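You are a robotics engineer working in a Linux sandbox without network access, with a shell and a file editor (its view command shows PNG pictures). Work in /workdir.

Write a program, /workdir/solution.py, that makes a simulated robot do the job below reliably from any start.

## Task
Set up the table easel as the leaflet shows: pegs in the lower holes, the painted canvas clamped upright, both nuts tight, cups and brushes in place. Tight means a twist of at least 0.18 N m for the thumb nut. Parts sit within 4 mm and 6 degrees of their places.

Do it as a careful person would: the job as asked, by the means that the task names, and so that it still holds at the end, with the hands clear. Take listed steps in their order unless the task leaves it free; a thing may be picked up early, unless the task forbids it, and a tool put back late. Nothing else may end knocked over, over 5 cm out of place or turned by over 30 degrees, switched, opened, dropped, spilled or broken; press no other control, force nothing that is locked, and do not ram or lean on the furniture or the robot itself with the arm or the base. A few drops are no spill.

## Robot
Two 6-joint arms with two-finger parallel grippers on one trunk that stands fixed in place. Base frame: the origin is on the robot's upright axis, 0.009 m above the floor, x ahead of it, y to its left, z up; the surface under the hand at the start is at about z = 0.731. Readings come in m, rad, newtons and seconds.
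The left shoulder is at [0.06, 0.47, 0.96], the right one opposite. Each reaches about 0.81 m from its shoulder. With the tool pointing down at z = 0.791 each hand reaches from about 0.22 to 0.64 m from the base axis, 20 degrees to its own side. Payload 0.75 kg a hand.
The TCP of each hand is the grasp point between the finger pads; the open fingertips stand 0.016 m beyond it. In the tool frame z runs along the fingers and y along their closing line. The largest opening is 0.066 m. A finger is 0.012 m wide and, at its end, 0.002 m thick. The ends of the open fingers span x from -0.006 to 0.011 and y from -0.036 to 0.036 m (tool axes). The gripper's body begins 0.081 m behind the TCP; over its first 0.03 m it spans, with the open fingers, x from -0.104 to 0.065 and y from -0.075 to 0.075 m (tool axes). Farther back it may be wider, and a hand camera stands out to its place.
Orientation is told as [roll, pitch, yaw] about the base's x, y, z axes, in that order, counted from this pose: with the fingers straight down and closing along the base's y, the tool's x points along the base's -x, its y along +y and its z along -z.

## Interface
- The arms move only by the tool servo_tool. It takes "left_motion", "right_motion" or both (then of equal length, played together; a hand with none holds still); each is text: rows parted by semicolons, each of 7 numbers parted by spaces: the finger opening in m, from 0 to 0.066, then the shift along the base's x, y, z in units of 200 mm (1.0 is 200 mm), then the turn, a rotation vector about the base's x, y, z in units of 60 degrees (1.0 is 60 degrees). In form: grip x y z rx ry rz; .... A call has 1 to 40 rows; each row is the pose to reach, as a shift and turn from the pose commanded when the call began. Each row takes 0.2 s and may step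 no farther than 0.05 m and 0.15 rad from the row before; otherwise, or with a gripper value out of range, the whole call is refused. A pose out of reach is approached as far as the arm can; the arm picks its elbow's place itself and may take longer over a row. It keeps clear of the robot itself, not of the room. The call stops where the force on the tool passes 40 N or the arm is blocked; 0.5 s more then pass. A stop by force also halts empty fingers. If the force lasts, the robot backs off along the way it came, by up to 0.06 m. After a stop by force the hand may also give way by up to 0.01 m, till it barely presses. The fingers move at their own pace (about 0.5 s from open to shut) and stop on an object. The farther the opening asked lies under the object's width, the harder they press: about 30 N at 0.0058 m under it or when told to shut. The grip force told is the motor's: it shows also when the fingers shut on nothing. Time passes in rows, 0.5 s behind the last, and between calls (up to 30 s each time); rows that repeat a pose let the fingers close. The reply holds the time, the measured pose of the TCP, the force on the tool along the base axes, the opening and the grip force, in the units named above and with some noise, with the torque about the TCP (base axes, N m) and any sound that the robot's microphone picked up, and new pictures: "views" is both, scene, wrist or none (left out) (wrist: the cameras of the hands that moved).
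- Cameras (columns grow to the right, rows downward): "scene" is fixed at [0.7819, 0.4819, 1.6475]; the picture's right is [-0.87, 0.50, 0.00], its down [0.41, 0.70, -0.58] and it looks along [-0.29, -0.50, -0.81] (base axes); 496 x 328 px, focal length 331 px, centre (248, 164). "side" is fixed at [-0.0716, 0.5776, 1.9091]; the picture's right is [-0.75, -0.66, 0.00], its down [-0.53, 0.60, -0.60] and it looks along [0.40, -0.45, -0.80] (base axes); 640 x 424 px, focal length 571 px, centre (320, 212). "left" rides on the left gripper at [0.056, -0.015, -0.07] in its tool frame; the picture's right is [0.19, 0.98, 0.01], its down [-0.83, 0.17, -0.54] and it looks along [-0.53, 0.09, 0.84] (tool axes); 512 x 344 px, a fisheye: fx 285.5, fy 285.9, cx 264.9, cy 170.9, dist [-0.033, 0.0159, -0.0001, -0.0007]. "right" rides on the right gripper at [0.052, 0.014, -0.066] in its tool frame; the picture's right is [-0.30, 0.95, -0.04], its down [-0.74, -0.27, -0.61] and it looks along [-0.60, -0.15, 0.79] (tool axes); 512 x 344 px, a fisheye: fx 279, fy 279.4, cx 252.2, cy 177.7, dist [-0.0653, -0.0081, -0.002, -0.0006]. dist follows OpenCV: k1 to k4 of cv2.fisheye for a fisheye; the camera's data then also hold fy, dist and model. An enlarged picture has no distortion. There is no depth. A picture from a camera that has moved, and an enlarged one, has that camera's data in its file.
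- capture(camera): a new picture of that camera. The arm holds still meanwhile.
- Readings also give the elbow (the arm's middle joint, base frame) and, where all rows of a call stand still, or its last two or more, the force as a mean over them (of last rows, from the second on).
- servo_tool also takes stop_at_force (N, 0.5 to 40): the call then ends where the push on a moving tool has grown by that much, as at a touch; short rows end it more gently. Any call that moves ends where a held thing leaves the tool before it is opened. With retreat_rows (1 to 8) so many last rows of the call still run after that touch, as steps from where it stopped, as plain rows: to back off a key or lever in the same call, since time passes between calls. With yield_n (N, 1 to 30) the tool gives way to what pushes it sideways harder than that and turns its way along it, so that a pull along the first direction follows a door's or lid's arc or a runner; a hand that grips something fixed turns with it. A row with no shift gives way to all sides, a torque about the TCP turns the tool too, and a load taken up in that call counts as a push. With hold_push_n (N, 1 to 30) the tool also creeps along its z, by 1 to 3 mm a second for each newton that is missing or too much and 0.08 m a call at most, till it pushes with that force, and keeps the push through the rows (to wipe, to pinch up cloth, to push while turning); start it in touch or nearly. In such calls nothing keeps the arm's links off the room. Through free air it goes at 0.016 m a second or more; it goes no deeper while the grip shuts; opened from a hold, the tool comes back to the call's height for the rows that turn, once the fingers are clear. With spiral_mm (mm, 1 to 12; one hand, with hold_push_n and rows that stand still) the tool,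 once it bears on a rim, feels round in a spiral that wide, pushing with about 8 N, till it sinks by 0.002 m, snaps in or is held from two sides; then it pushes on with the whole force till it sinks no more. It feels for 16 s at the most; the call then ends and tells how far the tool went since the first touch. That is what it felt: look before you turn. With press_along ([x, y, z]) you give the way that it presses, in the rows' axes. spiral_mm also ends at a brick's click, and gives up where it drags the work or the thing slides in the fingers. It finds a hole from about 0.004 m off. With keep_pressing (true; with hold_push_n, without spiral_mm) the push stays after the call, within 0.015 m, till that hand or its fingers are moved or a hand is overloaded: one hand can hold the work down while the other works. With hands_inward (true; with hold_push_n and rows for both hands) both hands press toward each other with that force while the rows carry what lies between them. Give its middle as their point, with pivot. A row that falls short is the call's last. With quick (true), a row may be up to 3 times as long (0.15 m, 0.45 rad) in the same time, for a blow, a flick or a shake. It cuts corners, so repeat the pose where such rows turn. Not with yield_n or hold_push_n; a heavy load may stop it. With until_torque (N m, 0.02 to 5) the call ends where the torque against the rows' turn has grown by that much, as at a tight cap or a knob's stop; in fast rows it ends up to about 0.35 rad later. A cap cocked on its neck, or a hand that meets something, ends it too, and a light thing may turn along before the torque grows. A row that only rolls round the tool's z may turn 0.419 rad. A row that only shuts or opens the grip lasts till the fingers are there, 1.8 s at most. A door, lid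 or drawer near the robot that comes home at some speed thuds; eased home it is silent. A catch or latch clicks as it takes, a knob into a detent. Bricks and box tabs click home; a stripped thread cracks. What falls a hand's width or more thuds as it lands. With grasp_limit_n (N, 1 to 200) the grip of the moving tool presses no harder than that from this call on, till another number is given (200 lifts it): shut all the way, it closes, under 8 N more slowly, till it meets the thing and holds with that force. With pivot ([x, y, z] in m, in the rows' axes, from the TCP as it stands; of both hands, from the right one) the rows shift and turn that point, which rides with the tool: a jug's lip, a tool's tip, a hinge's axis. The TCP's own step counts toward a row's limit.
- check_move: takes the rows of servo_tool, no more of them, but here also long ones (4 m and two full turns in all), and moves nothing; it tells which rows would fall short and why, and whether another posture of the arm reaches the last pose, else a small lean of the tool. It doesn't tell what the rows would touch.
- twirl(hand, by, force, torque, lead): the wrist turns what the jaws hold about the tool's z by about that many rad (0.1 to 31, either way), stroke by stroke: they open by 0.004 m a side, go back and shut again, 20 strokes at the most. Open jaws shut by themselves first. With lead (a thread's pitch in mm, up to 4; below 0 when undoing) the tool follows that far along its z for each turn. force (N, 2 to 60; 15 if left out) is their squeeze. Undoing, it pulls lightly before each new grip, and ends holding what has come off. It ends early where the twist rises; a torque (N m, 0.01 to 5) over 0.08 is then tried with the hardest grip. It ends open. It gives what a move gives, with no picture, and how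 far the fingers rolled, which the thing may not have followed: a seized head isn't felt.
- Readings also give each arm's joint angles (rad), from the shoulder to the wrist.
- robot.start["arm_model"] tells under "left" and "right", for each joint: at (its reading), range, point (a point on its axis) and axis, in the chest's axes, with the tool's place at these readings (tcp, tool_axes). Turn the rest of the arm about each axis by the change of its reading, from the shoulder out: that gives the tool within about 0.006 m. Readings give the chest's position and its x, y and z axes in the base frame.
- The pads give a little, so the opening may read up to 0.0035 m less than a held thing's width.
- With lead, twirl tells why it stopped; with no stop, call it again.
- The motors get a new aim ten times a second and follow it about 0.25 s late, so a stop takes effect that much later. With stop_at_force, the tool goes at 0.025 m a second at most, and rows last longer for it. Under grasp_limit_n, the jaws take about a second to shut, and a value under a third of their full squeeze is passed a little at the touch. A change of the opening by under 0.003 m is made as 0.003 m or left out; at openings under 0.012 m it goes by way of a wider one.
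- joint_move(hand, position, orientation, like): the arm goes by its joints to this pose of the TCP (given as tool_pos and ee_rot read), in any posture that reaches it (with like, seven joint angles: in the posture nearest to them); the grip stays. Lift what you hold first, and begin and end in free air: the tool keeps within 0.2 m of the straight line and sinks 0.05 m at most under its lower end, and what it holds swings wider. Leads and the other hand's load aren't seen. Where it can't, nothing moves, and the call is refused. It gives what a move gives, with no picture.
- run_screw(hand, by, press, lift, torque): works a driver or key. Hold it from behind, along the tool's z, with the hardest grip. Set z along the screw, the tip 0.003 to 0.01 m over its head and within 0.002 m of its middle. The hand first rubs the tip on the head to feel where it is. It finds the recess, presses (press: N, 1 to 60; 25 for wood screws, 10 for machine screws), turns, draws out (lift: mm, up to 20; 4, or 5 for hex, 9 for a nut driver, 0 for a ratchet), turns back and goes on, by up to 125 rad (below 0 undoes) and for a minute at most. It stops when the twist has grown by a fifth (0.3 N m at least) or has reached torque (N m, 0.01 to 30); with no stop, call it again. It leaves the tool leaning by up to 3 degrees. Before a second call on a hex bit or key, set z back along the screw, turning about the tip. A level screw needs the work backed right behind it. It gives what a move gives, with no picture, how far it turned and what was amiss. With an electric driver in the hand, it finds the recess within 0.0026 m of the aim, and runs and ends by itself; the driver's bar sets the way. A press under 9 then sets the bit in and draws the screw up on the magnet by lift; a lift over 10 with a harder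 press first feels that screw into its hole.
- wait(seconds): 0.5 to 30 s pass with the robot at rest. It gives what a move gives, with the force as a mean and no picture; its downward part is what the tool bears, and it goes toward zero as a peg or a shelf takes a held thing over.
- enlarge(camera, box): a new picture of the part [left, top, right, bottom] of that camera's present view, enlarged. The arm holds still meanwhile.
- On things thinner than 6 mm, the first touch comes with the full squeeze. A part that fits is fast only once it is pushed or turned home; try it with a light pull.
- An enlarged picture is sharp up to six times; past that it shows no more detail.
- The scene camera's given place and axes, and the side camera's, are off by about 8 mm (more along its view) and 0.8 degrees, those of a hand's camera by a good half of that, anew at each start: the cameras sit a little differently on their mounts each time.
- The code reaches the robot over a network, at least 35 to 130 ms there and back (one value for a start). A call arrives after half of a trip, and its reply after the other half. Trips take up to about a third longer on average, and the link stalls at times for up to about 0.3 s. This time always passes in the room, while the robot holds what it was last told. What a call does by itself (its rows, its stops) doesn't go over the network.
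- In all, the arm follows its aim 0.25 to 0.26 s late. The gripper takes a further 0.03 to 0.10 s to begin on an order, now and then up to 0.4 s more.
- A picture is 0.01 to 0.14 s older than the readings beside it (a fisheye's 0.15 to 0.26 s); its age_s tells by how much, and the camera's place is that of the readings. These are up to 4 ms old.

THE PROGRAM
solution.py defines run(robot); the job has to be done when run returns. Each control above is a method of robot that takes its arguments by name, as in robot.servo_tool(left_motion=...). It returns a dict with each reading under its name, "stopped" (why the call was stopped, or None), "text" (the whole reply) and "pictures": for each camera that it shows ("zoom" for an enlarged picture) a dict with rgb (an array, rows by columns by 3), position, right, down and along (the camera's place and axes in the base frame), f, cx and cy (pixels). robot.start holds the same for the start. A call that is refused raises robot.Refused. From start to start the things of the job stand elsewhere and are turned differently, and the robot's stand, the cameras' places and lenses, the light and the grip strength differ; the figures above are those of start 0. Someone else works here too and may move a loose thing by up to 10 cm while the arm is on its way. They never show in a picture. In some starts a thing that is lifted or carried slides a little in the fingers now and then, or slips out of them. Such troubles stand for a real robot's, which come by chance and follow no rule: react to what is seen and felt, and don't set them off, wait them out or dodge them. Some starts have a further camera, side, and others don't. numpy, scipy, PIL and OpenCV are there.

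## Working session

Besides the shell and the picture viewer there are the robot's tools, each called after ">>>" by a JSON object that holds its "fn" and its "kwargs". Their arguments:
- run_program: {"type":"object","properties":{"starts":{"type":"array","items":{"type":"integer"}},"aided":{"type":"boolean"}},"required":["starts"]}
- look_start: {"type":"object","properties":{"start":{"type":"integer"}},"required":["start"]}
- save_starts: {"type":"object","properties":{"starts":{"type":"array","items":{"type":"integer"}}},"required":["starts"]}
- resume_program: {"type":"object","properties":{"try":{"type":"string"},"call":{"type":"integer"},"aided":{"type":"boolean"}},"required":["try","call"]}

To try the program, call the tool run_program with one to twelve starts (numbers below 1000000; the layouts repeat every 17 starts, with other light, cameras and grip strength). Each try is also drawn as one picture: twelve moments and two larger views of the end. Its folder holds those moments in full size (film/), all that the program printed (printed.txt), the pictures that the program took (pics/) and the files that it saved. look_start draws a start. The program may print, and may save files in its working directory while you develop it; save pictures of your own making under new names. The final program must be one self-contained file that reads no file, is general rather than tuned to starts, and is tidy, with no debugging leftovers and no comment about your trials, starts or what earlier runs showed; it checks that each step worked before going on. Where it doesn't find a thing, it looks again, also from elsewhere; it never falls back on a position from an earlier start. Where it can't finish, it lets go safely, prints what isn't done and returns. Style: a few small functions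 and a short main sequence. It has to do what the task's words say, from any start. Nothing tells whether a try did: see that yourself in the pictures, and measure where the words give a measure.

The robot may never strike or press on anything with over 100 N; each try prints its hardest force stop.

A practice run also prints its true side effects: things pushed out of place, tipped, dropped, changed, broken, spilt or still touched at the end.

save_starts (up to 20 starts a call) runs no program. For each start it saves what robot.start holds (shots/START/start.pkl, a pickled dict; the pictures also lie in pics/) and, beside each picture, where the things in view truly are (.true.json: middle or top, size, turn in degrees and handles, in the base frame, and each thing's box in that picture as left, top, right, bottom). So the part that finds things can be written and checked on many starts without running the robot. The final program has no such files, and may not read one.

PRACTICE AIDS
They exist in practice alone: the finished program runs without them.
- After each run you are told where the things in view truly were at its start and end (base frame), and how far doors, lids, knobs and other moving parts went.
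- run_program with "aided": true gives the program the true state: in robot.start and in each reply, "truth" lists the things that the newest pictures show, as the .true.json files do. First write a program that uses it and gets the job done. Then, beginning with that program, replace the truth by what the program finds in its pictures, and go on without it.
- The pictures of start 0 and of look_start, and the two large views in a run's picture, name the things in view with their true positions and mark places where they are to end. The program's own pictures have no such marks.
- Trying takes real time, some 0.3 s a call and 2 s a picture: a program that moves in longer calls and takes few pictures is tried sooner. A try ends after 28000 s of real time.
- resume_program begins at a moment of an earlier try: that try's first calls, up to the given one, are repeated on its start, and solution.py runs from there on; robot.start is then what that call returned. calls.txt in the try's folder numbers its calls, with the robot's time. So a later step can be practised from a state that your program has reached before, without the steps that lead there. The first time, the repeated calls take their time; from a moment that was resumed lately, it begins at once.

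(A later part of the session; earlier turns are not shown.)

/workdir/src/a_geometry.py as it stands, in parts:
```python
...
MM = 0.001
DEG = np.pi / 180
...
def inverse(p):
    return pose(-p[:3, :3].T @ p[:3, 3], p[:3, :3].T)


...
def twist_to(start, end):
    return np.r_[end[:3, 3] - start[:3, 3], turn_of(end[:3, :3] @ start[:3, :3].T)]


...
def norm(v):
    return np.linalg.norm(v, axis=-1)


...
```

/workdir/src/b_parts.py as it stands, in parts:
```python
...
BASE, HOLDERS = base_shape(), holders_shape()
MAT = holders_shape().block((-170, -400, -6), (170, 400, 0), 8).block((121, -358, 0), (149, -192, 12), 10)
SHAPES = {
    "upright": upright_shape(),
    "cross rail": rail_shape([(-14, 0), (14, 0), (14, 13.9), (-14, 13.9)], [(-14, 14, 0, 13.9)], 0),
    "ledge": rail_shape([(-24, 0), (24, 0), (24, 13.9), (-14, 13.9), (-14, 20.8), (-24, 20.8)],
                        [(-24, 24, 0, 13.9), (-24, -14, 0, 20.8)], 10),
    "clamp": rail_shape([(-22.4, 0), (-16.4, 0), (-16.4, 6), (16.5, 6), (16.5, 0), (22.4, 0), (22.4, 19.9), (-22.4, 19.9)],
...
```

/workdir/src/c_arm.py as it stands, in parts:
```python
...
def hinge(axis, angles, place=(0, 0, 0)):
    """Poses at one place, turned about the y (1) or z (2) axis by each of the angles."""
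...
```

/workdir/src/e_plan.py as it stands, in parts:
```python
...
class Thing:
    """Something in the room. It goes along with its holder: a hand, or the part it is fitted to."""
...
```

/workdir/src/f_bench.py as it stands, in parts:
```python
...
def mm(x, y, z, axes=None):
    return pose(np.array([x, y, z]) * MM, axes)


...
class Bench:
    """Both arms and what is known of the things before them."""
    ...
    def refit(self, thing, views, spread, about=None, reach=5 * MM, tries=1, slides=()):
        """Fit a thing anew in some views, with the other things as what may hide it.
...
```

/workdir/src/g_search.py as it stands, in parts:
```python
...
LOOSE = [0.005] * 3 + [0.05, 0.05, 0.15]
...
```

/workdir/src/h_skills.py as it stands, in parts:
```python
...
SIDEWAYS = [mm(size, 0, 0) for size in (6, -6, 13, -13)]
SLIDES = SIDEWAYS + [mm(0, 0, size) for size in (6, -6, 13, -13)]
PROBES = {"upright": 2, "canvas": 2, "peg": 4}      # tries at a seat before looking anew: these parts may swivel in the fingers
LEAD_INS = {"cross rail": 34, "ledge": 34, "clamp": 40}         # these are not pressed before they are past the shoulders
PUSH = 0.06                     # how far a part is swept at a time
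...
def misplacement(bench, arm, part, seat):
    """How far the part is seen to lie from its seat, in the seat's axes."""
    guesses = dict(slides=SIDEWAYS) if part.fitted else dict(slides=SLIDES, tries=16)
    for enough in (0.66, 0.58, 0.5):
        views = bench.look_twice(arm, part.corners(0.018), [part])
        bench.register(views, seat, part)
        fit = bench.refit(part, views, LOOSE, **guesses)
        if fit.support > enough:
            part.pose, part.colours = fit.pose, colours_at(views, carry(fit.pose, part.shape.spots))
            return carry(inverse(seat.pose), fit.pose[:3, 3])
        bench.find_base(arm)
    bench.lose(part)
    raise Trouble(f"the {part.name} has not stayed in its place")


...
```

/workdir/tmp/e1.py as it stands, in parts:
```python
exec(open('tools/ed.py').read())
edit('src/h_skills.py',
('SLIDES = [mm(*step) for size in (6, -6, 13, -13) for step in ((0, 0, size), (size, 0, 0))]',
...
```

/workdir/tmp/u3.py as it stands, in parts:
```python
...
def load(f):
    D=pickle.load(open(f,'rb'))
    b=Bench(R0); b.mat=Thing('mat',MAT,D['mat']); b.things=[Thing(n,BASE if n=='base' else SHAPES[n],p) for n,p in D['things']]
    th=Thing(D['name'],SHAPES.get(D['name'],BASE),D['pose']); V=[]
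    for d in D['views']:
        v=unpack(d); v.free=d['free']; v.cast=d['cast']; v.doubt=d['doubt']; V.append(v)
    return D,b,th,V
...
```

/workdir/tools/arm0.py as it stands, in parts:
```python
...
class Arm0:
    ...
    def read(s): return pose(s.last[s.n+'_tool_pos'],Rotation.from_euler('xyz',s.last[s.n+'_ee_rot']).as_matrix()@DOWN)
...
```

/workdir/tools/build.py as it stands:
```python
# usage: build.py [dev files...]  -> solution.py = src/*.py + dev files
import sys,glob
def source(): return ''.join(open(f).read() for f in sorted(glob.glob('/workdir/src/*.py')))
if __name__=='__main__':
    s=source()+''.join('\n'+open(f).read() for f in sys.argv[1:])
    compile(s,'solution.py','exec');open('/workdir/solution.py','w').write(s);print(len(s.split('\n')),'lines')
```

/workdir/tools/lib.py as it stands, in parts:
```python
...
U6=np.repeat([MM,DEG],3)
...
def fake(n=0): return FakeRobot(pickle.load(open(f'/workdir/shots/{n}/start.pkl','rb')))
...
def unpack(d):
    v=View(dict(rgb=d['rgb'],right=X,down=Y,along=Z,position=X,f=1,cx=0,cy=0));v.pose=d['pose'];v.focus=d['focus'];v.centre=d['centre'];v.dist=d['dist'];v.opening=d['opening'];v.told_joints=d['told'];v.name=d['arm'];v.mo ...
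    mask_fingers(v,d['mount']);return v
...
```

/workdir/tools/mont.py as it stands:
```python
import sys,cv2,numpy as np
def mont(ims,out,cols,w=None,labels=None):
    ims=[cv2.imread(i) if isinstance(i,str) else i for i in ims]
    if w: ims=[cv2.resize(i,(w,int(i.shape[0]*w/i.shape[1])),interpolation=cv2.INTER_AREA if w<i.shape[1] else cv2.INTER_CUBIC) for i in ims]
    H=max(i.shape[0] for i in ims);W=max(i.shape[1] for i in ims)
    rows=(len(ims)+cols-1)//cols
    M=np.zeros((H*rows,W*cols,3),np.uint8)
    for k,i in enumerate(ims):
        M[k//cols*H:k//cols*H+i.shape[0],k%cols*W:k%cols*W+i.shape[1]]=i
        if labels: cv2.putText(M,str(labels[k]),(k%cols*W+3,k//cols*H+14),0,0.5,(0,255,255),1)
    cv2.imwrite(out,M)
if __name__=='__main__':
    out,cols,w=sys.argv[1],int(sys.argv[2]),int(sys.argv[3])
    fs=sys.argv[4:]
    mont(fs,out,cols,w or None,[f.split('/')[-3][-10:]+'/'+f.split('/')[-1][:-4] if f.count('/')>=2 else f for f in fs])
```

>>> {"fn": "resume_program", "kwargs": {"try": "082_start170", "call": 471}}

```text
start 170: the program ran to its end; ended at 1113 s after 167 calls; force stops 0; side effects: none; picture: runs/084_start170/film.png
truly, at the start (base frame, m): easel base middle [0.469, -0.031, 0.768], turned -83.0 degrees; easel upright middle [0.635, 0.056, 0.854], turned 87.0 degrees; rest peg middle [0.364, -0.325, 0.754], turned -155.0 degrees; easel upright middle [0.603, -0.083, 0.854], turned 98.0 degrees; rest peg middle [0.355, 0.012, 0.754], turned 116.0 degrees; cross rail middle [0.375, 0.284, 0.744], turned 65.0 degrees; picture ledge middle [0.467, 0.24, 0.747], turned 76.0 degrees; top clamp middle [0.567, 0.263, 0.747], turned -106.0 degrees; head rail middle [0.663, 0.224, 0.743], turned -98.0 degrees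; painted canvas middle [0.623, -0.319, 0.787], turned 87.0 degrees; dipper cup middle [0.415, -0.284, 0.756], turned 107.0 degrees; dipper cup middle [0.499, -0.517, 0.75], turned -92.0 degrees; blue stencil brush middle [0.53, -0.293, 0.797], turned -135.0 degrees; green stencil brush middle [0.514, -0.401, 0.792], turned -108.0 degrees; yellow stencil brush middle [0.503, -0.238, 0.787], turned -61.0 degrees; thumb nut middle [0.336, -0.142, 0.744], turned -28.0 degrees
truly, at the end (base frame, m): easel base middle [0.474, -0.029, 0.768], turned -81.0 degrees; easel upright middle [0.481, 0.033, 0.877], turned 99.0 degrees; rest peg middle [0.481, -0.089, 0.82], turned -82.0 degrees; easel upright middle [0.5, -0.086, 0.877], turned 99.0 degrees; rest peg middle [0.462, 0.029, 0.82], turned -77.0 degrees; cross rail middle [0.477, -0.029, 0.803], turned 99.0 degrees; picture ledge middle [0.473, -0.029, 0.837], turned -81.0 degrees; top clamp middle [0.567, 0.263, 0.747], turned -106.0 degrees; head rail middle [0.663, 0.224, 0.743], turned -98.0 degrees; painted canvas middle [0.623, -0.319, 0.787], turned 87.0 degrees; dipper cup middle [0.416, -0.284, 0.756], turned 107.0 degrees; dipper cup middle [0.499, -0.517, 0.75], turned -92.0 degrees; blue stencil brush middle [0.53, -0.293, 0.797], turned -135.0 degrees; green stencil brush middle [0.514, -0.401, 0.792], turned -108.0 degrees; yellow stencil brush middle [0.503, -0.238, 0.787], turned -61.0 degrees; thumb nut middle [0.336, -0.142, 0.744], turned -28.0 degrees
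fitted 6 [638 t1113 cpu29] MB 420
```

```bash
cd /workdir; cut -c1-190 runs/084*/log.txt
```

```text
STATE s4 call 474 time 826.3
STEP 4 peg [474 t826 cpu1]
    0 find_base base moved [ 2.9  1.2 -0.  -0.   0.   1.1] sup 0.88 519 0.95
    register [-1.8 -0.4 -0.3]~[0.4 0.6] [ 0.3  0.3 -0.2]~[1.5 0.8]
    1 misplacement peg moved [-6.  -0.8  0.6  0.3 -2.7 -1.6] sup 0.85 118 0.85
  MISPLACED peg [-0.1 -0.5  6.1] tilt 3.1
    1 find_base base moved [ 0.4  0.3 -0.  -0.   0.   0.2] sup 0.68 316 0.85
    register [ 0.3  0.2 -0.2]~[1.5 0.9] [-0.8 -0.2 -0.6]~[0.4 0.5]
    2 misplacement peg moved [-5.1 -0.5 -1.4  0.4 -2.1 -0.8] sup 0.91 109 0.94
  MISPLACED peg [-0.3 -2.2  4.8] tilt 2.3
    2 find_base base moved [ 0.7 -0.6  0.   0.  -0.  -0.1] sup 0.93 443 0.95
  TROUBLE [496 t860 cpu5] ('the peg does not sit right',) ['_run_module_as_main', '_run_code', '<module>', 'install', 'put_in', 'confirm']
    2 examine peg moved [ 0.1  0.2  2.3  0.1 -1.1 -0.8] sup 0.93 102 0.97
  plan [502 t870 cpu7] peg 1.11 right pad [ 1.  0. 25.] z [ 0.31  0.   -0.95] y [0. 1. 0.] seat
    2 take peg moved [ 0.7 -0.9 -0.1  0.  -0.2  0. ] sup 0.88 58 0.95
  plan [515 t893 cpu8] peg 0.55 right pad [ 1.  0. 25.] z [ 0.31  0.   -0.95] y [0. 1. 0.] seat
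    2 find_base base moved [ 0.3  0.6 -0.   0.  -0.  -0.1] sup 0.82 317 0.91
    3 update_hold peg moved [ 0.1  0.1  0.2  0.1 -0.6 -0. ] sup 0.88 137 0.91
    register [-0.3 -0.1 -0.1]~[0.4 0.4] [-0.2 -0.1 -0.1]~[0.4 0.4] [-0.5  0.7 -0.1]~[0.3 0.6]
    4 line_up peg moved [-0.4  0.2  0.1 -0.  -0.  -0. ] sup 0.89 138 0.92
    sink [0. 0.] 0 [ 0.4  0.3 19.5] -> [-1.  -0.5 -1.5] [ 0.1  0.3 -0.2] F [ 6.  4. 10.] w 12.7 21.1 [544 t937 cpu10]
    4 find_base base moved [ 0.3  0.6 -0.  -0.   0.   0.4] sup 0.95 454 0.96
    register [-1.2  0.3 -0.1]~[0.4 0.7] [-1.1 -0.1  0.2]~[0.9 1.6]
    5 misplacement peg moved [-0.6  0.1 -0.5  0.3 -2.  -0.1] sup 0.92 88 0.96
  MISPLACED peg [-0.2 -0.6  0.5] tilt 2.1
STATE s5 call 556 time 953.9
STEP 5 ledge [556 t954 cpu11]
    5 examine ledge moved [ 0.2 -0.   0.4 -0.1  0.  -0. ] sup 0.91 669 0.92
  plan [564 t972 cpu18] ledge 4.19 left pad [-30.   0.   6.] z [ 0.  0. -1.] y [ 0. -1.  0.] 566
    5 take ledge moved [ 0.3 -0.2 -0.2  0.   0.  -0. ] sup 0.9 280 0.91
  plan [573 t991 cpu24] ledge 3.54 left pad [-30.   0.   6.] z [ 0.  0. -1.] y [ 0. -1.  0.] 567
    6 update_hold ledge moved [-0.7  0.2  0.5 -0.  -0.1 -0.1] sup 0.89 815 0.9
    6 take ledge moved [ 0.2 -0.2 -0.9  0.   0.  -0.2] sup 0.9 106 0.89
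  plan [593 t1031 cpu25] ledge 0.4 right pad [56.  0.  9.] z [-0.87  0.   -0.5 ] y [ 0. -1.  0.] seat
    6 find_base base moved [ 0.5  0.2 -0.   0.  -0.  -0.1] sup 0.89 471 0.95
    7 update_hold ledge moved [-0.4 -0.7 -1.5 -1.2 -0.2  0.3] sup 0.93 454 0.95
    register [-0.9 -0.5 -1.2]~[0.5 0.5] [-0.4  0.7 -1.2]~[0.5 0.5] [-0.8  0.1 -0.2]~[0.9 0.9]
    8 line_up ledge moved [-1.4  0.1 -0.5  0.   0.   0. ] sup 0.85 441 0.89
    sink [0. 0.] 0 [  0.7   0.6 174. ] -> [-0.2  0.3 -1.2] [-0.1  0.1  0.1] F [ 2. -3.  4.] w 47.3 20.6 [627 t1091 cpu27]
    register [-0.8 -0.5  0.2]~[1.3 1.1] [-0.9  0.3  0. ]~[0.3 0.4]
    9 misplacement ledge moved [-0.1  0.6 -1.1  0.7 -2.4  0.2] sup 0.86 436 0.86
  MISPLACED ledge [-0.6  0.2 -1.1] tilt 2.5
STATE end call 636 time 1104.6
```

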